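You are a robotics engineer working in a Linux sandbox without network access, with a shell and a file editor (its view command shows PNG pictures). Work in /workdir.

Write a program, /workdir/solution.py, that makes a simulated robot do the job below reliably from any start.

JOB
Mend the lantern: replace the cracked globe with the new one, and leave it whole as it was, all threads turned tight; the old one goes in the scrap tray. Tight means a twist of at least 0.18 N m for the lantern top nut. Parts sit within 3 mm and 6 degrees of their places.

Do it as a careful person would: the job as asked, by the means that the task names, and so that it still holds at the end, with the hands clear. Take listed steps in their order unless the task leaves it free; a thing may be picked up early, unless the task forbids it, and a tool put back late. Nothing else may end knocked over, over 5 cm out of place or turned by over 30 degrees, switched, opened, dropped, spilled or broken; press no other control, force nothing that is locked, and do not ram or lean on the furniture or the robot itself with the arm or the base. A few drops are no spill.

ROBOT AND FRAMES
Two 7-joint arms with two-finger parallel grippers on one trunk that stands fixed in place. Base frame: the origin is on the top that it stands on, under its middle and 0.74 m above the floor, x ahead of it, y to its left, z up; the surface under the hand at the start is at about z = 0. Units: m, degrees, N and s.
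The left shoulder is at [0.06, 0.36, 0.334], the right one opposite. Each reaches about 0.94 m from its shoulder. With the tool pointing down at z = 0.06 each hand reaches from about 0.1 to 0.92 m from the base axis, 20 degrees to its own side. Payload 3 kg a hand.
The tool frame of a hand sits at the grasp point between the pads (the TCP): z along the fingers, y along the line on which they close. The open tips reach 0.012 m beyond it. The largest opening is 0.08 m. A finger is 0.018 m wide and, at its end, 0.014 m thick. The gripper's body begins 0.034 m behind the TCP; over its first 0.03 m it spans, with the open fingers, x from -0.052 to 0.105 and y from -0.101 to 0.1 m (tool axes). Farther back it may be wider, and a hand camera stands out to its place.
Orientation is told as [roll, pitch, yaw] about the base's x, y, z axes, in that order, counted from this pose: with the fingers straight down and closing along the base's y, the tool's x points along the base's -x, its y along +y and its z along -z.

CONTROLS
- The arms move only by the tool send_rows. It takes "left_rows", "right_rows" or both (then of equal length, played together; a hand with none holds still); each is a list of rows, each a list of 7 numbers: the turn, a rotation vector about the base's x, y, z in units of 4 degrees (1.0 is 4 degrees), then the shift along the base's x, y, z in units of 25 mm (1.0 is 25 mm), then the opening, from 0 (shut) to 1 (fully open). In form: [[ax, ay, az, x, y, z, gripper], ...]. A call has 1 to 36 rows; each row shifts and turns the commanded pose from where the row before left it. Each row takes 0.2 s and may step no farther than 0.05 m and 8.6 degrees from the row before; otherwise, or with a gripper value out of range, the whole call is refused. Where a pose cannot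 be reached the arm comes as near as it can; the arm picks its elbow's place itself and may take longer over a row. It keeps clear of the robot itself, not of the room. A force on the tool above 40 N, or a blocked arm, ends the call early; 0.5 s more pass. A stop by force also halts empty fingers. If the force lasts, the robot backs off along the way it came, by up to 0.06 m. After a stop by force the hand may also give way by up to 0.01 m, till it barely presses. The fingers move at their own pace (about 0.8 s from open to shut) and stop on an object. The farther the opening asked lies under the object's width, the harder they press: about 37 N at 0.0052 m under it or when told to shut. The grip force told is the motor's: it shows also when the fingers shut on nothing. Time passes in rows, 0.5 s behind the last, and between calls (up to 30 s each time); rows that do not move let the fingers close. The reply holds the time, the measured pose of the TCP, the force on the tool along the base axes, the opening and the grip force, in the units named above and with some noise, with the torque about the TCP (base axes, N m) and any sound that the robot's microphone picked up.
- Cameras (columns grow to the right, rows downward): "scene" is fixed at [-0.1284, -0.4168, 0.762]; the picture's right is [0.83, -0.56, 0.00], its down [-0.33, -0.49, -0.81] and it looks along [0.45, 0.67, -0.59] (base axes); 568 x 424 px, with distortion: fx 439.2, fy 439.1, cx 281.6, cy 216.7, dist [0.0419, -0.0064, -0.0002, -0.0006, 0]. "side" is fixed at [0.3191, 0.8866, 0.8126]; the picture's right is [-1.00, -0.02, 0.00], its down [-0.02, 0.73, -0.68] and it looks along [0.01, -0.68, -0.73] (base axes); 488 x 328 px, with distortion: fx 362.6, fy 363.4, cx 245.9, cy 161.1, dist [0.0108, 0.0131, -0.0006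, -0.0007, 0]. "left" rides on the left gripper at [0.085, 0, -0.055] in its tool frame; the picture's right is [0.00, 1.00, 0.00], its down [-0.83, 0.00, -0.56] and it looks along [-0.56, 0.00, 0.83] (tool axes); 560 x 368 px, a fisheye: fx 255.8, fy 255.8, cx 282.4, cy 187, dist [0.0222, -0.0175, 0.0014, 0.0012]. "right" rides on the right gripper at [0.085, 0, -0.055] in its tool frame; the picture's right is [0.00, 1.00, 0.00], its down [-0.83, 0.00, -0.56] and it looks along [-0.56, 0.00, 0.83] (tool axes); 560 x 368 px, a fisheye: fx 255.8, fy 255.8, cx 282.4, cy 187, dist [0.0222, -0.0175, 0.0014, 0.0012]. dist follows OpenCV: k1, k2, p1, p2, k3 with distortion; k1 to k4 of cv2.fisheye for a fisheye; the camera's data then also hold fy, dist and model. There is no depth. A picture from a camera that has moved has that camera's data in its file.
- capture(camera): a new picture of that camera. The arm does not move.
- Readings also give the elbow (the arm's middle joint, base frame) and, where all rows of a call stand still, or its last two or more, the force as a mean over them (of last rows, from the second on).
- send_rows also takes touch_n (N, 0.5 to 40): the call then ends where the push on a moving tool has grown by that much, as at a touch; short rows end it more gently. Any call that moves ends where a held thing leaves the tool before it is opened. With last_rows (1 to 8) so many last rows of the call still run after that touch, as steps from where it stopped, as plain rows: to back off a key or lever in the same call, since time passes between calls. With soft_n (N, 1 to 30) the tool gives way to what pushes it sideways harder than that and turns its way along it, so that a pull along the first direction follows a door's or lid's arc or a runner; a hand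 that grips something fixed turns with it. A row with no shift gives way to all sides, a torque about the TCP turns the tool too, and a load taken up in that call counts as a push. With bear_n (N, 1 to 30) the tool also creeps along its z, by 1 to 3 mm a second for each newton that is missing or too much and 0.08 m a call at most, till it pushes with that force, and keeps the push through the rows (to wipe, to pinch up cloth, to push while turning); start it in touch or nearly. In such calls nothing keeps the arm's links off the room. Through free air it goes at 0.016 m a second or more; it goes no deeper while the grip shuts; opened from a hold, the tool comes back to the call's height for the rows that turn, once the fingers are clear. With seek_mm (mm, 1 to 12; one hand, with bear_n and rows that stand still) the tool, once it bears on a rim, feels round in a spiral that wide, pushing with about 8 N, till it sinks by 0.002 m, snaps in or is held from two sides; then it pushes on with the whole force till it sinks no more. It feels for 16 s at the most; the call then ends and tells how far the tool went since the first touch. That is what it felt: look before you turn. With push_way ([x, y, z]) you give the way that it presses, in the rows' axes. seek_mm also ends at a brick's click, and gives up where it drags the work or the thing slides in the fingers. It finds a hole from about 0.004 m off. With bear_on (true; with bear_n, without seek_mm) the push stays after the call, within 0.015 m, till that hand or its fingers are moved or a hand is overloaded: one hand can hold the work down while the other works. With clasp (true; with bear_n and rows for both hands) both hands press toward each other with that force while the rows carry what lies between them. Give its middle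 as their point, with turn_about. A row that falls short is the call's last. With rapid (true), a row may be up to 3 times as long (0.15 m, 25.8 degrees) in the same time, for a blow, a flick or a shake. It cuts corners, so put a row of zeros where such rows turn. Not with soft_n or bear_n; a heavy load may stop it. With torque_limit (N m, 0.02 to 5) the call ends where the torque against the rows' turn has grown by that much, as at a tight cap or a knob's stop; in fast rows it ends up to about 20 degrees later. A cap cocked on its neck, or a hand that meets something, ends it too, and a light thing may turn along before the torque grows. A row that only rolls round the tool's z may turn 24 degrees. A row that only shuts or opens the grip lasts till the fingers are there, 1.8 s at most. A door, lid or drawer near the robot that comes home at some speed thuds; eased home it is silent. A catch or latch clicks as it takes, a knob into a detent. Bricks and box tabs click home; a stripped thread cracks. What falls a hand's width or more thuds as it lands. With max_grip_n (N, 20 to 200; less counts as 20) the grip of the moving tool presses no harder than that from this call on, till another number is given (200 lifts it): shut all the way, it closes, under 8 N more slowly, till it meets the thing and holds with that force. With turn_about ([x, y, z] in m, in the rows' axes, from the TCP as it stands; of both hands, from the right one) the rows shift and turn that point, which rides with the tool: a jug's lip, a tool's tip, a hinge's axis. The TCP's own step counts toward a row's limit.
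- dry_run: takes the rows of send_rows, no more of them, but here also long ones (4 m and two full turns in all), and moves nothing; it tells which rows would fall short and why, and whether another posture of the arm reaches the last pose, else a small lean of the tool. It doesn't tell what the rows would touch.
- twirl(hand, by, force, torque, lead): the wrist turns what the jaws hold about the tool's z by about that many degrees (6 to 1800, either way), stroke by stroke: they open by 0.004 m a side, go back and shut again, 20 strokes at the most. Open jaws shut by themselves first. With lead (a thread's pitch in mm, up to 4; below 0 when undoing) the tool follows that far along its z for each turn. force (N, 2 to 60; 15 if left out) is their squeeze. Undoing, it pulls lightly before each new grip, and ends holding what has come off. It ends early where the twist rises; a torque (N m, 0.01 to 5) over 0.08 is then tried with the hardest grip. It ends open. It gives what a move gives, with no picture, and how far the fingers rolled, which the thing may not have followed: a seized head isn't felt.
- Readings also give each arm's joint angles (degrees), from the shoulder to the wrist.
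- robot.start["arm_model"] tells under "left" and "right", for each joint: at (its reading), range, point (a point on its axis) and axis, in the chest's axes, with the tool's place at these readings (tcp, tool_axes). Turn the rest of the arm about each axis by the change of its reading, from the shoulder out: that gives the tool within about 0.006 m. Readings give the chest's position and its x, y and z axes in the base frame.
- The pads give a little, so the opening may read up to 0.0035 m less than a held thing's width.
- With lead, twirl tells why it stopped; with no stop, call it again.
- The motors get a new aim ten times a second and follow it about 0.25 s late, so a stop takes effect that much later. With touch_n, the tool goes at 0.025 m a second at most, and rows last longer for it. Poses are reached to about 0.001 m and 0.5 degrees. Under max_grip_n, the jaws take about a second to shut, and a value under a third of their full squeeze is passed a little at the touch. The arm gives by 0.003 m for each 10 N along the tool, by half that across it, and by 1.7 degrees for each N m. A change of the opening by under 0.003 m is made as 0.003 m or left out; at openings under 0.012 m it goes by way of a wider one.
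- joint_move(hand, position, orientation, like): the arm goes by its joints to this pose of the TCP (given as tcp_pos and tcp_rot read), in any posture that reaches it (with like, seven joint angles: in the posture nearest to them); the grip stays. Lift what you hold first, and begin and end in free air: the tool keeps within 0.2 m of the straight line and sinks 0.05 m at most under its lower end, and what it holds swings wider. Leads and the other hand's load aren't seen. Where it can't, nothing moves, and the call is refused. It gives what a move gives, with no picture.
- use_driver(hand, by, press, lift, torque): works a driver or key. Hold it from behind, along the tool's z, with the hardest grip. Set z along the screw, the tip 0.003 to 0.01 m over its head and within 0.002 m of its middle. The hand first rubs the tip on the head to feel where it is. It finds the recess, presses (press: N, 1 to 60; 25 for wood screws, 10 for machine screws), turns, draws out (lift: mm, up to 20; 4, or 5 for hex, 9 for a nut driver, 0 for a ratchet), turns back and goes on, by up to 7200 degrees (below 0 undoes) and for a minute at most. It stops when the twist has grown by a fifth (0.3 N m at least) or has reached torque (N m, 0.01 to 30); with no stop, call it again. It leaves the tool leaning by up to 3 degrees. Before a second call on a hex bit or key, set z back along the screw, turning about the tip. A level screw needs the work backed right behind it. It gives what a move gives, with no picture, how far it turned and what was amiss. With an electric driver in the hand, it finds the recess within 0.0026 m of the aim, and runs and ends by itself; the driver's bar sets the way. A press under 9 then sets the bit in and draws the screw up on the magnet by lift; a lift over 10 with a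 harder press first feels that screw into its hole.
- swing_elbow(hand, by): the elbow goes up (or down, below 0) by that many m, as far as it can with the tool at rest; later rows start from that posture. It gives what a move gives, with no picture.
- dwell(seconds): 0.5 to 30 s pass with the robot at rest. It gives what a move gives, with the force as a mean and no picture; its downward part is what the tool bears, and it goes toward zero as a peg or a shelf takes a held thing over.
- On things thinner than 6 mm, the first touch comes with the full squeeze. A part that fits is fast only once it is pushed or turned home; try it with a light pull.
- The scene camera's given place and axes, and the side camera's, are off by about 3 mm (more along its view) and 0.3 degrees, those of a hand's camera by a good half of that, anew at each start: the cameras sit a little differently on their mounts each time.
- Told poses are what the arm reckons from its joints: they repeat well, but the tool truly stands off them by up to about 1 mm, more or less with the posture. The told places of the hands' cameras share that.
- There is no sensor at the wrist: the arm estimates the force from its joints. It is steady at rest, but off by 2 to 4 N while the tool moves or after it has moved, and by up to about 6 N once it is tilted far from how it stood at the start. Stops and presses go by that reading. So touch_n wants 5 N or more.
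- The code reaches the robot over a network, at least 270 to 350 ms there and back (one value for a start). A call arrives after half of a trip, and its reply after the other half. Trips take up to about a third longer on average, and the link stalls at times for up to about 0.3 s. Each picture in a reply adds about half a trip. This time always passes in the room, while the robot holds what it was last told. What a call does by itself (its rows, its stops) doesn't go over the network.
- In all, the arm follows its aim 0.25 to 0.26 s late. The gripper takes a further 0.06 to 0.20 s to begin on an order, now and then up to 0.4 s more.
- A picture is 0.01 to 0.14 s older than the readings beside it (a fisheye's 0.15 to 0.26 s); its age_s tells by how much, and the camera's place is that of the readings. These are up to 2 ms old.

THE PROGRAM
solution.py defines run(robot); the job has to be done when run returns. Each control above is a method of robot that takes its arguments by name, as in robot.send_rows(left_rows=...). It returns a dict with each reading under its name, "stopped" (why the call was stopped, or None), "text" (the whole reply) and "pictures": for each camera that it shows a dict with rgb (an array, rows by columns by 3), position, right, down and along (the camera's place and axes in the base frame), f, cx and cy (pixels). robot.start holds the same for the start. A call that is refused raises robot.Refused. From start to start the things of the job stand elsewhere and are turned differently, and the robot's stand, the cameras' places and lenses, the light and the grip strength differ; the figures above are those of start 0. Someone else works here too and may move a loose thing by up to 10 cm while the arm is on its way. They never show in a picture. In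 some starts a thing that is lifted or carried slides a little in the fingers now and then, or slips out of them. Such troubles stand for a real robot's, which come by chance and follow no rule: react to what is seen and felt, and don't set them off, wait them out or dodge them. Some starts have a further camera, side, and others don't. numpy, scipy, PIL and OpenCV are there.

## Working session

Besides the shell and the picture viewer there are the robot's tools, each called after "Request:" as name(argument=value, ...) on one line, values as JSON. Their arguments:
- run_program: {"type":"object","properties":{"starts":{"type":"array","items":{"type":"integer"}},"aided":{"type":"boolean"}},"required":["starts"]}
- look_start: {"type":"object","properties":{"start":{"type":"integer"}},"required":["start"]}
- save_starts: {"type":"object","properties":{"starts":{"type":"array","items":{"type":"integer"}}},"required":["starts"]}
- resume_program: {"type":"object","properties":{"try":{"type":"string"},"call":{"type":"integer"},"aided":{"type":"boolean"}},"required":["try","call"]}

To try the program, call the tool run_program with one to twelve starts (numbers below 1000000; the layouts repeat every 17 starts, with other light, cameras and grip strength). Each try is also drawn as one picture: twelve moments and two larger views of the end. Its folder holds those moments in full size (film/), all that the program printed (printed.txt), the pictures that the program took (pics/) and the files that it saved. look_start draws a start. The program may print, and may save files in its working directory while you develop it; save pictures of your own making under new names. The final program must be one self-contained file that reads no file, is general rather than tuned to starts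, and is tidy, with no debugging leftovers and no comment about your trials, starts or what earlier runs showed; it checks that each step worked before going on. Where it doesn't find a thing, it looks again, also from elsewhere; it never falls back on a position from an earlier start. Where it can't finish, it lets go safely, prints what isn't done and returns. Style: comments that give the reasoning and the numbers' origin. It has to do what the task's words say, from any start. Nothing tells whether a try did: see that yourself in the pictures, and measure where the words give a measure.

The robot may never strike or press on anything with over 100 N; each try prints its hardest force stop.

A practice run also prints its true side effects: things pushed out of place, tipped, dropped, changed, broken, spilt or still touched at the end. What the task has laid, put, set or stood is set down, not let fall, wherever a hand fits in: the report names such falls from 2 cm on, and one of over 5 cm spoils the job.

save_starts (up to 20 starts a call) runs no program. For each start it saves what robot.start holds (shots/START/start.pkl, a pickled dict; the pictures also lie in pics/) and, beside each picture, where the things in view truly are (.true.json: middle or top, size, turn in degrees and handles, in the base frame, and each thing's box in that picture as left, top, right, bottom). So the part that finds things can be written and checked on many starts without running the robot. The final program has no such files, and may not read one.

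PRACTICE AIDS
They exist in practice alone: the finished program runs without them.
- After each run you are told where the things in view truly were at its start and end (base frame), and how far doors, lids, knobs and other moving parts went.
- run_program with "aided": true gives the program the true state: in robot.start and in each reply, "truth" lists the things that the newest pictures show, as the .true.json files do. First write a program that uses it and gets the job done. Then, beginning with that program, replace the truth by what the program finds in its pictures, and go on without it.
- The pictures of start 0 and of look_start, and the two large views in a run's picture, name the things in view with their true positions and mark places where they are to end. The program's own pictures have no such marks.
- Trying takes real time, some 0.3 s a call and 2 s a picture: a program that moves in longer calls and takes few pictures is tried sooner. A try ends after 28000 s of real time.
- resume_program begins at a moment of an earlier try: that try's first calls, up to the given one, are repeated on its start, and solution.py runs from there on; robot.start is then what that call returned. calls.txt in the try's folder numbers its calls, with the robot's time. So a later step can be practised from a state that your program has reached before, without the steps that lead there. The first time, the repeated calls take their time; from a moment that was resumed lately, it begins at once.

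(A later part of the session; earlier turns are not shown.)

```bash
cd /workdir; cat src/b_vision.py src/c_search.py
```

```text
class Mount:
    """How far a camera sits off its told place: a shift and a turn in its own axes."""

    def __init__(self):
        self.error = np.zeros(6)
        self.known = False


class View:
    """A picture with its camera; for a hand camera also the hand's (place, axes, opening)."""

    def __init__(self, picture, mount=None, hand=None):
        self.rgb = np.asarray(picture["rgb"], np.float32)
        self.told_place = np.array(picture["position"], float)
        told = np.column_stack([picture[k] for k in ("right", "down", "along")])
        self.told_axes = Rotation.from_matrix(told).as_matrix()
        self.focal = np.array([picture["f"], picture.get("fy", picture["f"])], float)
        self.centre = np.array([picture["cx"], picture["cy"]], float)
        self.dist = np.r_[np.array(picture.get("dist", ()), float), np.zeros(5)]
        self.fisheye = picture.get("model") == "fisheye"
        self.mount, self.hand = mount or Mount(), hand
        self.colours = self.slopes = None

    def pose(self, nudge=0.0):
        error = self.mount.error + nudge
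        return self.told_place + self.told_axes @ error[:3], self.told_axes @ turn(error[3:])

    def project(self, points, nudge=0.0):
        """Pixels of points in the base frame; far off the picture for those behind the camera."""
        place, axes = self.pose(nudge)
        x, y, z = np.moveaxis((points - place) @ axes, -1, 0)
        k = self.dist
        if self.fisheye:
            r = np.maximum(np.hypot(x, y), 1e-9)
            angle = np.minimum(np.arctan2(r, z), 1.5)
            a = angle * angle
            scale = angle * (1 + a * (k[0] + a * (k[1] + a * (k[2] + a * k[3])))) / r
            u, v = x * scale, y * scale
        else:
            z = np.maximum(z, 0.5 * np.hypot(x, y) + 1e-6)
            x, y = x / z, y / z
            a = x * x + y * y
            scale = 1 + a * (k[0] + a * (k[1] + a * k[4]))
            u = x * scale + 2 * k[2] * x * y + k[3] * (a + 2 * x * x)
            v = y * scale + k[2] * (a + 2 * y * y) + 2 * k[3] * x * y
        return np.stack([u, v], -1) * self.focal + self.centre

    def shows(self, pixels, border=3):
        """Which pixels lie in the picture (a fisheye's is black beyond 62 degrees)."""
        rows, columns = self.rgb.shape[:2]
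        u, v = pixels[..., 0], pixels[..., 1]
        inside = (u > border) & (u < columns - 1 - border) & (v > border) & (v < rows - 1 - border)
        if self.fisheye:
            inside &= np.linalg.norm(pixels - self.centre, axis=-1) < 0.5 * columns - 8 - border
        return inside

    def behind_hand(self, points):
        """Which points the hand itself hides or holds between its pads."""
        if self.hand is None:
            return np.zeros(points.shape[:-1], bool)
        tcp, axes, opening = self.hand
        eye = (self.pose()[0] - tcp) @ axes
        way = (points - tcp) @ axes - eye
        way = np.where(np.abs(way) < 1e-9, 1e-9, way)
        half = opening / 2
        boxes = [((-24 * MM, -0.11, -0.1), (24 * MM, 0.11, -32 * MM))]
        for side in (-1, 1):   # pad and shank of each finger, 1.5 mm too large all round
            boxes.append(((-10.5 * MM, side * (half - 1.5 * MM), -7 * MM),
                          (10.5 * MM, side * (half + 17 * MM), 13.5 * MM)))
            boxes.append(((-12 * MM, side * (half + 6 * MM), -34 * MM),
                          (12 * MM, side * (half + 30 * MM), -2 * MM)))
        hidden = np.zeros(points.shape[:-1], bool)
        for corners in boxes:
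            a, b = ((np.array(corner) - eye) / way for corner in corners)
            enter, leave = np.minimum(a, b).max(-1), np.maximum(a, b).min(-1)
            hidden |= (enter < leave) & (enter < 1) & (leave > 0)
        return hidden

    def visible(self, points, bodies=()):
        """Which points are in the picture and hidden neither by the hand nor by these bodies."""
        seen = self.shows(self.project(points)) & ~self.behind_hand(points)
        way = self.pose()[0] - points
        steps = (0.7 + 150 * np.linspace(0, 1, 60) ** 2) * MM
        sight = points[:, None] + steps[:, None] * way[:, None]
        for body in bodies:
            if not body.shape.clear:
                r, z = body.cylindrical(sight)
                seen &= ~((r < body.shape.radius_at(z) - 0.15 * MM) & (r > body.shape.bore)).any(1)
        return seen


def sample(image, pixels, how=cv2.INTER_LINEAR):
    """The image's values at an array of pixels."""
    flat = pixels.reshape(-1, 2).astype(np.float32)
    count = len(flat)
    flat = np.concatenate([flat, np.zeros((1000 - count % 1000, 2), np.float32)]).reshape(-1, 1000, 2)
    values = cv2.remap(image, flat, None, how, borderMode=cv2.BORDER_REPLICATE)
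    return values.reshape((-1,) + image.shape[2:])[:count].reshape(pixels.shape[:-1] + image.shape[2:])


def outline_points(view, body, bodies=(), spacing=3.0):
    """Points on the body's visible edges, about `spacing` pixels apart: their places, the
    edges' directions, and for pale lines their width in pixels (0 for plain edges)."""
    shape, axes = body.shape, axes_along(body.axis)
    eye = (view.pose()[0] - body.foot) @ axes
    per_metre = view.focal[0] / np.linalg.norm(eye - [0, 0, shape.height / 2])
    points, ways, widths = [], [], []
    circles = [(r, z, 0.0) for r, z in shape.rims] + [(r, z, 2.4 * MM * per_metre) for r, z in shape.lines]
    for r, z, width in circles:
        a = np.linspace(0, 2 * np.pi, int(np.clip(2 * np.pi * r * per_metre / spacing, 12, 120)), False)
        points.append(np.column_stack([r * np.cos(a), r * np.sin(a), np.full_like(a, z)]))
        ways.append(np.column_stack([-np.sin(a), np.cos(a), 0 * a]))
        widths.append(np.full_like(a, width))
    aside = np.hypot(eye[0], eye[1])
    for r, low, high in shape.walls:
        if aside > 1.5 * r:
            length = (high - low) * per_metre * aside / np.linalg.norm(eye - [0, 0, high])
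            z = np.linspace(low, high, int(np.clip(length / spacing, 2, 40)))
            for a in np.arctan2(eye[1], eye[0]) + np.arccos(r / aside) * np.array([-1, 1]):
                points.append(np.column_stack([0 * z + r * np.cos(a), 0 * z + r * np.sin(a), z]))
                ways.append(np.tile(UP, (len(z), 1)))
                widths.append(0 * z)
    points = body.foot + np.concatenate(points) @ axes.T
    seen = view.visible(points, [body, *bodies])
    return points[seen], (np.concatenate(ways) @ axes.T)[seen], np.concatenate(widths)[seen]


def in_picture(view, points, ways):
    """The pixels of points on an edge, and the edge's directions in the picture."""
    pixels = view.project(points)
    along = view.project(points + 0.1 * MM * ways) - pixels
    return pixels, along / np.maximum(np.linalg.norm(along, axis=1, keepdims=True), 1e-9)


def find_edges(view, points, ways, widths, reach):
    """Search across each expected edge, `reach` pixels to either side.

    Gives the pixels found, the directions searched in, and the contrast there (grey levels).
    """
    pixels, along = in_picture(view, points, ways)
    across = along[:, ::-1] * [-1, 1]
    step = 0.5
    offsets = np.arange(-reach - 6, reach + 6.1, step)
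    line = pixels[:, None] + offsets[:, None] * across[:, None]
    profile = sum(sample(view.rgb, line + s * along[:, None], cv2.INTER_CUBIC) for s in (-1, 0, 1)) / 3
    # Both filters are scaled so that a sharp step or line gives about its own contrast.
    response = 4 * np.linalg.norm(ndimage.gaussian_filter1d(profile, 0.7 / step, 1, order=1), axis=2)
    for width in np.unique(widths[widths > 0]):
        sigma = max(0.9, 0.45 * width) / step
        ridge = -ndimage.gaussian_filter1d(profile[widths == width] @ [0.5, 0.4, 0.1], sigma, 1, order=2)
        response[widths == width] = 3 * sigma ** 2 * np.maximum(ridge, 0)
    peaks = np.zeros_like(response)
    inner = response[:, 1:-1]
    peaks[:, 1:-1] = inner * ((inner >= response[:, :-2]) & (inner > response[:, 2:]))
    # A near edge is preferred to a stronger one farther off.
    worth = np.sqrt(peaks) * np.exp(-(offsets / reach) ** 2) * (np.abs(offsets) <= reach)
    best = np.clip(worth.argmax(1), 1, len(offsets) - 2)
    index = np.arange(len(points))
    before, top, after = (response[index, best + i] for i in (-1, 0, 1))
    between = np.clip(0.5 * (before - after) / np.minimum(before - 2 * top + after, -1e-6), -0.5, 0.5)
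    found = pixels + (offsets[best] + step * between)[:, None] * across
    return found, across, top * (worth[index, best] > 0)


class Fit:
    """What a fit gave: the bodies, the share of their visible edges found in place, how many
    edge points there were, and the pose's standard deviations."""

    def __init__(self, bodies, share, count, spread):
        self.bodies, self.body = bodies, bodies[0]
        self.share, self.count, self.spread = share, count, spread

    @property
    def weight(self):
        """The evidence for it: among clutter a wrong fit finds some 40 % of its edges by chance."""
        return (self.share - 0.4) * np.sqrt(self.count) * (self.count > 50)

    def sure(self, share=0.55):
        return self.share > share and self.count > 30


def fit(views, bodies, slack, frame=np.eye(3), others=(), reaches=(8, 4, 2.5, 2), mount=None):
    """Move the bodies, as one, until their edges lie on those in the views.

    slack: how far they may shift along (m) and turn about (radians) the frame's axes, as
    standard deviations. With a mount given, the camera's error is solved for as well.
    """
    # The task gives the mount's error as about 1.6 mm (more along the view) and 0.17 degrees.
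    camera_slack = [2 * MM, 2 * MM, 3 * MM, 0.004, 0.004, 0.004] if mount else [0] * 6
    slack = np.r_[slack, camera_slack].astype(float)
    free = np.flatnonzero(slack > 0)
    pivot = bodies[0].middle
    total = np.r_[np.zeros(6), mount.error if mount else np.zeros(6)]

    def moved(points, change):
        return pivot + frame @ change[:3] + (points - pivot) @ turn(frame @ change[3:6]).T

    for reach in reaches:
        edges = []
        for view in views:
            parts = [outline_points(view, body, [*bodies, *others]) for body in bodies]
            points, ways, widths = (np.concatenate(x) for x in zip(*parts))
            if len(points):
                edges.append((view, points, *find_edges(view, points, ways, widths, reach)))
        if not edges:
            return Fit(bodies, 0.0, 0, slack)

        def misses(change):
            return np.concatenate([((view.project(moved(points, change), change[6:]) - found) * across).sum(1)
                                   for view, points, found, across, _ in edges])

        contrast = np.concatenate([edge[4] for edge in edges])
        trust = np.clip((contrast - 3) / 9, 0, 1)   # grain alone gives some 3 grey levels
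        change = np.zeros(12)
        miss = misses(change)
        slopes = np.column_stack([(misses(1e-5 * np.eye(12)[i]) - miss) / 1e-5 for i in free])
        for scale in reach * np.array([0.8, 0.5, 0.35, 0.25, 0.25]):
            # Neighbouring points err alike, so each counts as good to 0.7 px only.
            weight = trust / (1 + ((miss + slopes @ change[free]) / scale) ** 2) ** 2 / 0.7 ** 2
            normal = slopes.T @ (weight[:, None] * slopes) + np.diag(slack[free] ** -2.0)
            change[free] = -np.linalg.solve(normal, slopes.T @ (weight * miss) + total[free] / slack[free] ** 2)
        miss = miss + slopes @ change[free]
        bodies = [Body(b.shape, moved(b.foot, change), turn(frame @ change[3:6]) @ b.axis) for b in bodies]
        pivot = bodies[0].middle
        total += change
        if mount:
            mount.error = total[6:].copy()
    spread = np.zeros(12)
    spread[free] = np.sqrt(np.diag(np.linalg.inv(normal)))
    return Fit(bodies, np.mean((np.abs(miss) < 0.8) & (contrast > 6)), len(miss), spread)


def best_fit(views, bodies, slack, shifts, **options):
    """An edge can settle on its neighbour's, so the fit is begun from several places, until
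    one finds 70 % of the edges (a right fit finds 60 to 95 %, a wrong one under 40 %)."""
    best = None
    for shift in shifts:
        found = fit(views, [body.shifted(shift) for body in bodies], slack, **options)
        if best is None or found.share > best.share:
            best = found
        if best.share > 0.7:
            break
    return best


def scan(views, body, others=()):
    """Slide a body over the table, up to 36 mm each way, to where most of its outline lies on edges
    that run the right way. Gives that share and the body there, as a start for a fit."""
    steps = np.arange(-12, 13) * 3 * MM
    shifts = np.stack(np.meshgrid(steps, steps, [0.0]), -1).reshape(-1, 3)
    votes = [np.zeros((len(shifts), 20))]   # so that a handful of points cannot win
    for view in views:
        if view.slopes is None:
            u, v = (ndimage.gaussian_filter(view.rgb, (0.8, 0.8, 0), order=o) for o in ((0, 1, 0), (1, 0, 0)))
            view.slopes = cv2.GaussianBlur(np.dstack([(u * u - v * v).sum(2), (2 * u * v).sum(2)]), (0, 0), 1.0)
        points, ways, _ = outline_points(view, body, others, spacing=5.0)
        if len(points):
            x, y = in_picture(view, points, ways)[1].T
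            slopes = sample(view.slopes, view.project(points + shifts[:, None]))
            across = slopes[..., 0] * (y * y - x * x) - slopes[..., 1] * 2 * x * y
            votes.append(np.sqrt(np.clip(across / 16, 0, 1)))   # full marks at 4 grey levels per pixel
    shares = np.hstack(votes).mean(1)
    return shares.max(), body.shifted(shifts[shares.argmax()])
def ramp(value, start, end):
    """0 at start, 1 at end, linear between."""
    return np.clip((value - start) / (end - start), 0, 1).astype(np.float32)


def colours(view):
    """Maps (0 to 1) of what each pixel looks like.

    Colours are taken as log(red/green) and log(blue/green) against the blue table in the same
    picture, which cancels shade, exposure and colour cast. The table scatters by about 0.03;
    teal lies near (-0.4, -0.15), yellow near (0.35, -1), grey near (0.2, -0.15), the sooty
    globe near (0.4, -0.35) and glass seen through both walls near (0.07, -0.1).
    """
    if view.colours is None:
        logs = np.log(cv2.GaussianBlur(view.rgb, (0, 0), 1.0) + 4)
        red, blue, bright = logs[..., 0] - logs[..., 1], logs[..., 2] - logs[..., 1], logs[..., 1]
        top = np.stack(np.meshgrid(np.arange(0.1, 0.8, 0.01), np.arange(-0.5, 0.5, 0.01), [0.0]), -1)
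        pixels = view.project(top.reshape(-1, 3))
        u, v = pixels[view.shows(pixels)].astype(int).T
        usual = np.column_stack([red[v, u], blue[v, u], bright[v, u]])
        usual = usual[(usual[:, 1] - usual[:, 0] > 0.15) & (usual[:, 0] > -0.45) & (usual[:, 1] > 0.02)]
        table = np.median(usual, 0) if len(usual) > 30 else (-0.2, 0.15, 4.8)
        red, blue, bright = red - table[0], blue - table[1], bright - table[2]
        # A pale line: bright against both sides, in whichever direction it runs.
        grey = np.log(view.rgb @ np.float32([0.5, 0.4, 0.1]) + 4)
        xx, yy, xy = (ndimage.gaussian_filter(grey, 1.2, order=o) for o in ((0, 2), (2, 0), (1, 1)))
        ridge = np.hypot((xx - yy) / 2, xy) - (xx + yy) / 2
        bluish = ramp(red, 0.14, 0.10) * ramp(red, -0.16, -0.12) * ramp(bright, -0.9, -0.6)
        view.colours = {
            "table": bluish * ramp(np.abs(blue - 0.025), 0.10, 0.07) * ramp(red, 0.09, 0.06),
            "teal": ramp(red, -0.08, -0.16) * ramp(blue, -0.02, -0.07),
            "yellow": ramp(blue, -0.4, -0.55) * ramp(red, 0.05, 0.15) * ramp(red + 0.5 * blue, 0.25, 0.1),
            "grey": ramp(red, 0.08, 0.13) * ramp(red, 0.38, 0.3) * ramp(blue, -0.36, -0.28),
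            "soot": ramp(red, 0.1, 0.2) * ramp(blue, -0.08, -0.15) * ramp(bright, 0.1, -0.15),
            "glass": bluish * ramp(blue, -0.03, -0.06) * ramp(bright, -0.1, 0.05),
            "line": ramp(ridge, 0.004, 0.016) * cv2.erode(bluish, np.ones((3, 3))),
        }
    return view.colours


class Plan:
    """A square grid on the table, for looking at pictures as if from straight above."""

    def __init__(self, centre=(0.4, 0.0), half=0.65, cell=2.5 * MM):
        steps = np.arange(-half, half + cell / 2, cell)
        self.cell = cell
        self.xy = np.stack(np.meshgrid(centre[0] + steps, centre[1] + steps, indexing="ij"), -1)

    def points(self, height):
        return np.concatenate([self.xy, np.full_like(self.xy[..., :1], height)], -1)

    def lay_out(self, view, cue, height):
        """The cue as it lies on the level plane at this height, and where that plane shows."""
        pixels = view.project(self.points(height))
        shown = view.shows(pixels)
        return sample(colours(view)[cue], pixels) * shown, shown.astype(np.float32)

    def ring_mean(self, image, inner, outer):
        """For each cell, the image's mean between two radii round it."""
        steps = np.arange(-int(outer / self.cell) - 1, int(outer / self.cell) + 2) * self.cell
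        radius = np.hypot(*np.meshgrid(steps, steps))
        kernel = ramp(radius, outer + self.cell / 2, outer - self.cell / 2)
        if inner > 0:
            kernel *= ramp(radius, inner - self.cell / 2, inner + self.cell / 2)
        return cv2.filter2D(image, -1, kernel / kernel.sum(), borderType=cv2.BORDER_CONSTANT)

    def score(self, views, pattern):
        """How well each cell matches a pattern of (cue, height, inner, outer radius, weight).

        The better half of the views that show a cell count, so a thing may be hidden in some.
        """
        scores = []
        for view in views:
            total, laid = 0.0, {}
            for cue, height, inner, outer, weight in pattern:
                if (cue, height) not in laid:
                    laid[cue, height] = self.lay_out(view, cue, height)
                total = total + weight * self.ring_mean(laid[cue, height][0], inner, outer)
            shown = np.min([shown for _, shown in laid.values()], 0)
            scores.append(np.where(shown > 0, total, -9.0))
        scores = -np.sort(-np.array(scores), 0)
        counted = np.maximum(((scores > -9).sum(0) + 1) // 2, 1)
        return np.take_along_axis(np.cumsum(scores, 0), counted[None] - 1, 0)[0] / counted

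    def peaks(self, score, least, most=4):
        """The best places as (score, point on the table), at least 25 mm apart."""
        score, found = score.copy(), []
        while len(found) < most and score.max() > least:
            cell = np.unravel_index(score.argmax(), score.shape)
            found.append((score[cell], np.r_[self.xy[cell], 0.0]))
            score[np.linalg.norm(self.xy - self.xy[cell], axis=-1) < 25 * MM] = -9
        return found


def find_tray(views):
    """The middle of the scrap tray (yellow, 150 x 130 mm, its rim 30 mm high), or None. At the
    rim's height every view shows it whole, with some outer wall added on the near side; what
    most views agree on is the rim's rectangle."""
    plan = Plan()
    laid = [plan.lay_out(view, "yellow", 0.03) for view in views]
    agreed = sum(image for image, _ in laid) > 0.55 * np.maximum(sum(shown for _, shown in laid), 1)
    labels, count = ndimage.label(ndimage.binary_fill_holes(ndimage.binary_opening(agreed, iterations=2)))
    best, least = None, 0.05
    for label in range(1, count + 1):
        (x, y), sides, _ = cv2.minAreaRect(plan.xy[labels == label].astype(np.float32))
        misfit = abs(max(sides) - 0.15) + abs(min(sides) - 0.13)
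        if misfit < least:
            best, least = np.array([x, y, 0.0]), misfit
    return best


class Room:
    """Where the space over the table is free, by carving: whatever a camera sees the bare
    table through is empty, and the rest, up to TALLEST, counts as solid."""

    CELL = 0.0125
    TALLEST = 0.28   # the leaflet, the tallest thing on the table, is 0.265 m high

    def __init__(self):
        self.corner = np.array([-0.2, -0.75, 2 * MM])
        shape = (96, 121, 32)
        self.points = self.corner + self.CELL * np.stack(np.indices(shape), -1)
        self.solid = self.points[..., 2] < self.TALLEST
        self.gaps = None

    def carve(self, view):
        table = cv2.erode(colours(view)["table"], np.ones((3, 3)))
        points = self.points[self.solid]
        pixels = view.project(points)
        empty = view.shows(pixels) & (sample(table, pixels) > 0.8)
        empty[empty] = ~view.behind_hand(points[empty])
        self.solid[self.solid] = ~empty
        self.gaps = None

    def forget(self, middle, radius):
        """Clear the column over a thing that is kept track of by itself."""
        self.solid[np.linalg.norm(self.points[..., :2] - middle[:2], axis=-1) < radius] = False
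        self.gaps = None

    def gap(self, points):
        """The distance from these points to anything solid."""
        if self.gaps is None:
            # Things stand on the table and overhang their foot by 45 degrees and 50 mm at
            # most (a plant's leaves); what floats beyond is only space that no picture covered.
            standing = self.solid & ndimage.binary_dilation(self.solid[..., 0], iterations=4)[..., None]
            for layer in range(1, standing.shape[2]):
                standing[..., layer] &= ndimage.binary_dilation(standing[..., layer - 1], np.ones((3, 3)))
            self.gaps = (ndimage.distance_transform_edt(~standing) - 0.5) * self.CELL
        cells = np.moveaxis((points - self.corner) / self.CELL, -1, 0)
        above = np.maximum(points[..., 2] - self.points[0, 0, -1, 2], 0)
        return ndimage.map_coordinates(self.gaps, cells, order=1, mode="nearest") + above
```

```bash
cd /workdir; cat src/d_arm.py src/e_bench.py
```

```text
class Unfinished(Exception):
    """A step did not work."""


class NoWay(Unfinished):
    """The arm cannot get there without coming too near something."""


class Hopeless(Exception):
    """Trying again would not help."""


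def hand_spheres(opening):
    """The hand and flange as spheres (x, y, z, radius in the tool's frame): the task's
    figures, filled in from pictures of one hand taken with the other. All but the fingers'
    are some 5 mm too large, because spheres leave a box's corners bare."""
    half = opening / 2 / MM
    spheres = [(-40, 0, -50, 24), (-40, 0, -75, 24), (90, 0, -60, 30), (55, 0, -75, 20),   # cameras
               (0, 0, -120, 53), (0, 0, -160, 55), (0, 65, -150, 43), (0, 0, -210, 59), (0, 0, -255, 59)]
    spheres += [(0, y, -56, 27) for y in range(-80, 81, 20)] + [(0, y, -88, 39) for y in range(-78, 79, 26)]
    for side in (-1, 1):
        spheres += [(0, side * (half + 7), 3, 9), (0, side * (half + 17), -18, 12)]
    return np.array(spheres, float) * MM


class Arm:
    """One arm: its readings, its kinematics and its moves. A pose is (place, axes)."""

    def __init__(self, robot, readings, side):
        self.robot, self.readings, self.side = robot, readings, side
        self.mount = Mount()
        self.asked = 0.08   # the opening last asked for
        self.aim = self.pose   # the commanded pose, which each row moves on from
        model = readings["arm_model"][side]
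        chest, axes = np.array(readings["chest position"]), np.array(readings["chest axes"]).T
        self.rest, self.limits = np.radians(model["at"]), np.radians(model["range"])
        self.pivots = chest + np.array(model["point"]) @ axes.T
        self.hinges = np.array([unit(axes @ axis) for axis in np.array(model["axis"])])
        self.rest_tcp = chest + axes @ model["tcp"]
        self.rest_axes = Rotation.from_matrix(axes @ np.array(model["tool_axes"]).T).as_matrix()
        self.shoulder = self.pivots[1]
        # The two arms' joints count in mirrored senses. "Twist" is the hand's heading against
        # the arm's own; the last joint allows some 165 degrees to either side of mid_twist.
        self.sense = np.sign(self.hinges[0, 2])
        self.mid_twist = -self.sense * np.degrees(self.limits[6].mean())

    def reading(self, name):
        return np.array(self.readings[f"{self.side}_{name}"], float)

    @property
    def tcp(self):
        return self.reading("tcp_pos")

    @property
    def axes(self):
        return Rotation.from_euler("xyz", self.reading("tcp_rot"), degrees=True).as_matrix() @ FINGERS_DOWN

    @property
    def pose(self):
        return self.tcp, self.axes

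    @property
    def opening(self):
        return float(self.reading("grip_width"))

    @property
    def joints(self):
        return np.radians(self.reading("joint angles"))

    def bearing(self, place):
        return heading_of(place - self.shoulder)

    def twist(self, place, axes):
        """A pose's twist; of its two values near the last joint's ends, the hand's own if it is there."""
        twist = heading_of(axes[:, 1]) - 90 - self.bearing(place)
        here = degrees_between(axes[:, 1], self.axes[:, 1]) < 3
        near = self.mid_twist + here * 0.5 * (-self.sense * np.degrees(self.joints[6]) - self.mid_twist)
        return (twist - near + 180) % 360 - 180 + near

    def headings(self, place):
        """The headings that the last joint allows the hand at a place, 15 degrees apart."""
        return self.bearing(place) + self.mid_twist + np.arange(-135, 136, 15)

    def forward(self, joints):
        """The TCP, its axes, and each joint's point and axis at these joint angles."""
        axes, shift = np.eye(3), np.zeros(3)
        pivots, hinges = np.empty((7, 3)), np.empty((7, 3))
        for i in range(7):
            pivots[i], hinges[i] = axes @ self.pivots[i] + shift, axes @ self.hinges[i]
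            axes = axes @ turn(self.hinges[i] * (joints[i] - self.rest[i]))
            shift = pivots[i] - axes @ self.pivots[i]
        return axes @ self.rest_tcp + shift, axes @ self.rest_axes, pivots, hinges

    def inverse(self, place, axes, joints=None):
        """Joint angles for a pose, by damped steps from the given ones or from elbow up, and
        the least room left to a joint's end in degrees (-1 if the pose is not reached)."""
        if joints is None:
            joints = np.radians([self.sense * self.bearing(place), 15, 0, 110, 0, 55,
                                 -self.sense * self.twist(place, axes)])
        for _ in range(25):
            tcp, reached, pivots, hinges = self.forward(joints)
            miss = np.r_[place - tcp, 0.3 * turn_between(reached, axes)]
            if np.linalg.norm(miss) < MM:
                return joints, np.degrees(np.abs(self.limits - joints[:, None]).min())
            jacobian = np.vstack([np.cross(hinges, tcp - pivots).T, 0.3 * hinges.T])
            step = jacobian.T @ np.linalg.solve(jacobian @ jacobian.T + 2e-4 * np.eye(6), miss)
            joints = np.clip(joints + step * min(1, 0.4 / np.abs(step).max()), *self.limits.T)
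        return joints, -1.0

    def link_spheres(self, joints, whole=False):
        """The wrist and forearm, or the whole arm, as spheres, by the links' width in pictures."""
        _, _, pivots, _ = self.forward(joints)
        shoulder, elbow, wrist = pivots[1], pivots[3], pivots[5]
        middles = list(np.linspace(wrist, elbow, 5))
        if whole:
            middles += [*np.linspace(elbow, shoulder, 5), *np.linspace(shoulder, shoulder * [1, 1, 0.4], 5)]
        return np.column_stack([middles, np.full(len(middles), 0.08)])

    def call(self, control, **arguments):
        try:
            reply = getattr(self.robot, control)(**arguments)
        except self.robot.Refused as refusal:
            raise Unfinished(f"the robot refused {control}: {refusal}") from refusal
        self.readings.update({k: v for k, v in reply.items() if k.startswith(("left_", "right_"))})
        self.aim = self.pose
        return reply

    def look(self):
        picture = self.robot.capture(camera=self.side)["pictures"][self.side]
        return View(picture, self.mount, (self.tcp, self.axes, self.opening))

    def way(self, poses, step=0.035, swing=8.0):
        """Poses in steps of at most `step` m and `swing` degrees along straight lines through
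        the given ones. The hand turns about the vertical the way its last joint allows."""
        way = [poses[0]]
        for (a, from_axes), (b, to_axes) in zip(poses, poses[1:]):
            veer = (self.bearing(b) - self.bearing(a) + 180) % 360 - 180
            spin = np.radians(self.twist(b, to_axes) - self.twist(a, from_axes) + veer) * UP
            if degrees_between(from_axes[:, 0], to_axes[:, 0]) + degrees_between(from_axes[:, 1], to_axes[:, 1]) < 20:
                spin = 0 * UP
            tip = turn_between(from_axes, turn(-spin) @ to_axes)
            count = int(np.ceil(max(np.linalg.norm(b - a) / step, 1e-3,
                                    np.degrees(np.linalg.norm(spin) + np.linalg.norm(tip)) / swing)))
            way += [(a + share * (b - a), turn(share * spin) @ turn(share * tip) @ from_axes)
                    for share in np.arange(1, count + 1) / count]
        return way

    def rows(self, way):
        return [[float(x) for x in (*np.degrees(turn_between(r, s)) / 4, *(b - a) / 0.025, self.asked / 0.08)]
                for (a, r), (b, s) in zip(way, way[1:])]

    def still(self, count):
        return [[0.0] * 6 + [self.asked / 0.08]] * count

    def send(self, rows, pressing=False, **options):
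        """Play rows, 36 to a call; gives why they were stopped, or None."""
        for first in range(0, len(rows), 36):
            part, (place, axes) = rows[first:first + 36], self.aim
            reply = self.call("send_rows", **{f"{self.side}_rows": part}, **options)
            if reply["stopped"] or "out of reach" in reply["text"]:
                # The measured pose is now the commanded one.
                return (reply["stopped"] or "out of reach").split(";")[0].split(": ")[-1]
            for row in np.array(part):
                place, axes = place + 0.025 * row[3:6], turn(np.radians(4 * row[:3])) @ axes
            # The hand lands some 0.3 mm to any side of the commanded pose, anew with each move,
            # so a reading corrects the reckoning only in part; under a load, not at all.
            share = 0.0 if pressing else 0.2 if np.linalg.norm(self.tcp - place) < 3 * MM else 1.0
            self.aim = place + share * (self.tcp - place), turn(share * turn_between(axes, self.axes)) @ axes
        return None

    def can_follow(self, way):
        """Whether the robot, which also keeps clear of itself, would get all along this way."""
        every = int(np.ceil(len(way) / 35))
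        rows = self.rows(way[:-1:every] + way[-1:])
        return "fall short" not in self.robot.dry_run(**{f"{self.side}_rows": rows})["text"]

    def move(self, place=None, axes=None, step=0.035, swing=8.0, **options):
        goal = (self.aim[0] if place is None else place, self.aim[1] if axes is None else axes)
        return self.send(self.rows(self.way([self.aim, goal], step, swing)), **options)

    def grip(self, opening, force=None):
        self.asked = float(np.clip(opening, 0, 0.08))
        self.send(self.still(1), **({"max_grip_n": force} if force else {}))

    def bear(self, force, degrees=0.0, rise=0.0):
        """Press straight down with about this force while the hand turns (anticlockwise from
        above) and rises with a thread. Arm and pads are a spring of some 0.4 mm per N."""
        shift = self.tcp[2] + rise - 0.4 * MM * force - self.aim[0][2]
        count = int(np.ceil(max(abs(degrees) / 8, abs(shift) / (3 * MM), 1)))
        return self.send([[0, 0, degrees / count / 4, 0, 0, shift / count / 0.025, self.asked / 0.08]] * count, True)

    def change_posture(self, joints):
        """Go to these joint angles through free air; gives whether the robot could."""
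        place, axes, _, _ = self.forward(joints)
        angles = Rotation.from_matrix(axes @ FINGERS_DOWN).as_euler("xyz", degrees=True)
        try:
            return not self.call("joint_move", hand=self.side, position=place.tolist(), orientation=angles.tolist(),
                                 like=np.degrees(joints).tolist())["stopped"]
        except Unfinished:
            return False

    def raise_elbow(self):
        """Moves draw the elbow sideways, little by little; the plans count on it being up."""
        _, _, pivots, _ = self.forward(self.joints)
        sideways = unit(np.cross(pivots[5] - self.shoulder, UP))
        if abs((pivots[3] - self.shoulder) @ sideways) > 0.05:
            self.call("swing_elbow", hand=self.side, by=0.2)
class Bench:
    """What stands where, and how the working arm gets about without touching it."""

    def __init__(self, robot):
        readings = dict(robot.start)
        self.robot = robot
        self.arm, self.other = Arm(robot, readings, "left"), Arm(robot, readings, "right")
        self.room = Room()
        self.things = {}      # name: Body, of everything that is not in the hand
        self.stack = []       # the names of the parts on the lantern, bottom to top
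        self.askew = False    # the top one is not surely in its seat, and must come off again
        self.missing = None   # the name of a thing that is not where it was
        self.held = None      # the name of the part in the hand
        self.in_hand = None   # its Body in the tool's frame
        self.held_width = 0.0
        self.chosen = []      # the poses that the present step has chosen
        self.shunned = []     # those of steps that went wrong

    @property
    def load(self):
        return self.in_hand.carried_to(*self.arm.pose)

    def bodies(self, *but):
        return [body for name, body in self.things.items() if name not in but]

    def clearance(self, poses, joints, opening, ignore=()):
        """The least gap that the hand, its load and the forearm keep to anything else."""
        hand = hand_spheres(opening)
        if self.held:
            hull = self.in_hand.hull()
            hand = np.vstack([hand, np.column_stack([hull, np.zeros(len(hull))])])
        spheres = np.vstack([np.column_stack([place + hand[:, :3] @ axes.T, hand[:, 3]]) for place, axes in poses]
                            + [self.arm.link_spheres(angles) for angles in joints])
        middles, radii = spheres[:, :3], spheres[:, 3]
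        others = self.other.link_spheres(self.other.joints, whole=True)
        gaps = [self.room.gap(middles),
                # The robot itself keeps its arms some 20 mm apart.
                (np.linalg.norm(middles[:, None] - others[:, :3], axis=-1) - others[:, 3] - 0.02).min(1),
                np.where(radii > 12.5 * MM, middles[:, 2], 1.0)]   # only the fingers may go down to the table
        gaps += [body.gap(middles) for body in self.bodies(*ignore)]
        return (np.min(gaps, 0) - radii).min()

    def rate(self, pose, rise, opening, ignore=()):
        """How well the hand can come straight down to a pose from `rise` above it, from 0 to 2:
        by the room left in the joints (full marks at 25 degrees) and round the hand (at 40 mm).
        Below 0 if it will not do."""
        poses = [(pose[0] + share * rise * UP, pose[1]) for share in (0, 0.4, 1)]
        joints, margin = [None], 25.0
        for place, axes in poses:
            angles, room = self.arm.inverse(place, axes, joints[-1])
            joints.append(angles)
            margin = min(margin, room)
            if margin < 4:
                return -1.0
        gap = self.clearance(poses, joints[1:], opening, ignore)
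        return margin / 25 + min(gap / 0.04, 1) if gap > 3 * MM else -1.0

    def routes(self, place, axes):
        """Ways to a pose, each as (up, across, down): across at the lowest height that keeps 20 mm
        from everything. Later ones go by a handy midway point, or lean their ups and downs
        away from the other arm, whose shoulder overhangs its foot."""
        arm = self.arm
        start, start_axes = arm.aim
        midway = arm.shoulder + 0.45 * unit((start + place - 2 * arm.shoulder) * [1, 1, 0])
        midway_axes = turn(np.radians(arm.bearing(midway) + arm.mid_twist + 90 - heading_of(axes[:, 1])) * UP) @ axes

        def over(point, height, lean):
            away = (point - self.other.shoulder) * [1, 1, 0]
            return point + (height - point[2]) * (UP + lean * unit(away) * (np.linalg.norm(away) < 0.35))

        def gap(way):
            return self.clearance(way, [arm.inverse(*pose)[0] for pose in way[::3]], arm.opening)

        for lean, detour in [(0, False), (0.4, False), (0, True), (0.4, True), (1, False), (1, True)]:
            for height in np.arange(max(start[2], place[2]), 0.52, 0.025):
                ends = [(over(start, height, lean), start_axes), (over(place, height, lean), axes)]
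                across = arm.way([ends[0], *[(np.r_[midway[:2], height], midway_axes)] * detour, ends[1]])
                if gap(across) > 0.02:
                    up, down = arm.way([arm.aim, ends[0]]), arm.way([ends[1], (place, axes)])
                    # Next to a thing there is little room to begin with; it only must not get less.
                    if all(gap(leg) > min(gap(end) - MM, 5 * MM) for leg, end in ((up, up[:1]), (down, down[-1:]))):
                        yield up, across, down
                    break

    def go(self, place, axes, onward=None):
        """Go to a pose through free air, and make sure that the arm can go on from there to the
        place `onward`. Gives False, with the hand somewhere in free air, if it cannot.

        The elbow drifts on a long way, so the way is tried out and gone piece by piece."""
        arm = self.arm
        for up, across, down in self.routes(place, axes):
            pieces = [up] + [across[first:first + 19] for first in range(0, len(across) - 1, 18)] + [down]
            if not arm.can_follow(up + pieces[1][1:]):
                continue
            for piece in pieces:
                if piece is not up:
                    arm.raise_elbow()
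                way = [arm.aim] + piece[1:]
                beyond = arm.way([way[-1], (onward, axes)])[1:] if piece is down and onward is not None else []
                moves = np.abs(np.array(arm.rows(way))[:, :6]).max() > 0.03
                if (moves or beyond) and piece is not up and not arm.can_follow(way + beyond):
                    return False
                if moves:
                    close = piece is down and self.clearance(way, [], arm.opening) < 0.02
                    self.check(arm.send(arm.rows(way), **({"touch_n": 12} if close else {})))
            return True
        return False

    def hover(self, poses, rise, opening, ignore=()):
        """Bring the hand to `rise` above the best of these poses, and give that pose. Less
        turning counts as a little better, and each mishap in a like pose as clearly worse."""
        arm = self.arm

        def drawbacks(place, axes):
            mishaps = sum(np.linalg.norm(place - a) < 0.03 and np.linalg.norm(turn_between(axes, r)) < 0.45
                          for a, r in self.shunned)
            return abs(arm.twist(place, axes) - arm.twist(*arm.aim)) / 900 + 0.6 * mishaps

        worths = [self.rate(pose, rise, opening, ignore) for pose in poses]
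        ranked = sorted((drawbacks(*poses[i]) - worth, i) for i, worth in enumerate(worths) if worth > 0)
        for _, i in ranked[:6]:
            place, axes = poses[i]
            self.chosen.append(poses[i])
            if self.go(place + rise * UP, axes, onward=place):
                return place, axes
        raise NoWay(f"the {arm.side} hand finds no clear way to {np.round(poses[0][0], 2)}")

    def check(self, stopped, touch=False):
        """After a move: the load must still be held, and only an expected touch may have stopped it."""
        if self.held and ("left the tool" in (stopped or "") or self.arm.opening < self.held_width - 5 * MM):
            name, self.held = self.held, None
            self.things[name] = Body(PARTS[name].shape, self.load.middle * [1, 1, 0])
            self.missing = name
            raise Unfinished(f"the {name} slipped out of the fingers")
        if stopped and not (touch and "force" in stopped):
            raise Unfinished(f"the hand was stopped: {stopped}")

    def move(self, place=None, axes=None, **options):
        self.check(self.arm.move(place, axes, **options))

    def rise(self, height, step=0.01):
        self.move(self.arm.aim[0] + height * UP, step=step)

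    def free_spots(self, radius, near):
        """Bare places on the table for a thing of this radius, the handiest first."""
        spots = Plan(near, 0.5, 0.02).points(0.0).reshape(-1, 3)
        low, high = (np.min([self.room.gap(points)] + [body.gap(points) for body in self.bodies()], 0)
                     for points in (spots + 8 * MM * UP, spots + 0.12 * UP))
        reach, apart = (np.linalg.norm((spots - arm.shoulder)[:, :2], axis=1) for arm in (self.arm, self.other))
        # The open fingers want some 60 mm beside the thing, the palm and camera 160 mm round it,
        # and the wrist 300 mm from the other arm; the arm is at ease 0.42 to 0.62 m from its shoulder.
        cramped = np.maximum([0.06 + radius - low, 0.16 - high, 0.3 - apart, abs(reach - 0.52) - 0.1], 0).sum(0)
        cost = np.where(low > radius + 0.025, np.linalg.norm(spots - near, axis=1) + 4 * cramped, np.inf)
        for _ in range(12):
            if np.isfinite(cost.min()):
                spot = spots[cost.argmin()]
                cost[np.linalg.norm(spots - spot, axis=1) < 0.05] = np.inf
                yield spot

    def station(self, bearing, distance, height=0.38):
        """A pose high over the table with the camera looking down: so far from the shoulder, in
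        a direction counted from straight ahead towards the other arm."""
        heading = self.arm.sense * bearing
        return self.arm.shoulder * [1, 1, 0] + distance * level(heading) + height * UP, tool_axes(heading, 27)

    def change_arms(self):
        """Put the working arm away and take the other. Stretched up and back to its own side,
        an arm takes the least room from the other one."""
        self.go(*self.station(-15, 0.42, 0.42))
        if self.arm.tcp[2] < 0.35 or not any(self.arm.change_posture(np.radians([back, 20, 0, 30, 0, 130, 0]))
                                             for back in (-120, -90, -60)):
            raise NoWay(f"the {self.arm.side} arm cannot make way")
        self.arm, self.other = self.other, self.arm
        if self.arm.tcp[2] > 0.55 and not self.arm.change_posture(self.arm.inverse(*self.station(0, 0.45, 0.45))[0]):
            raise NoWay(f"the {self.arm.side} arm cannot come back")
```

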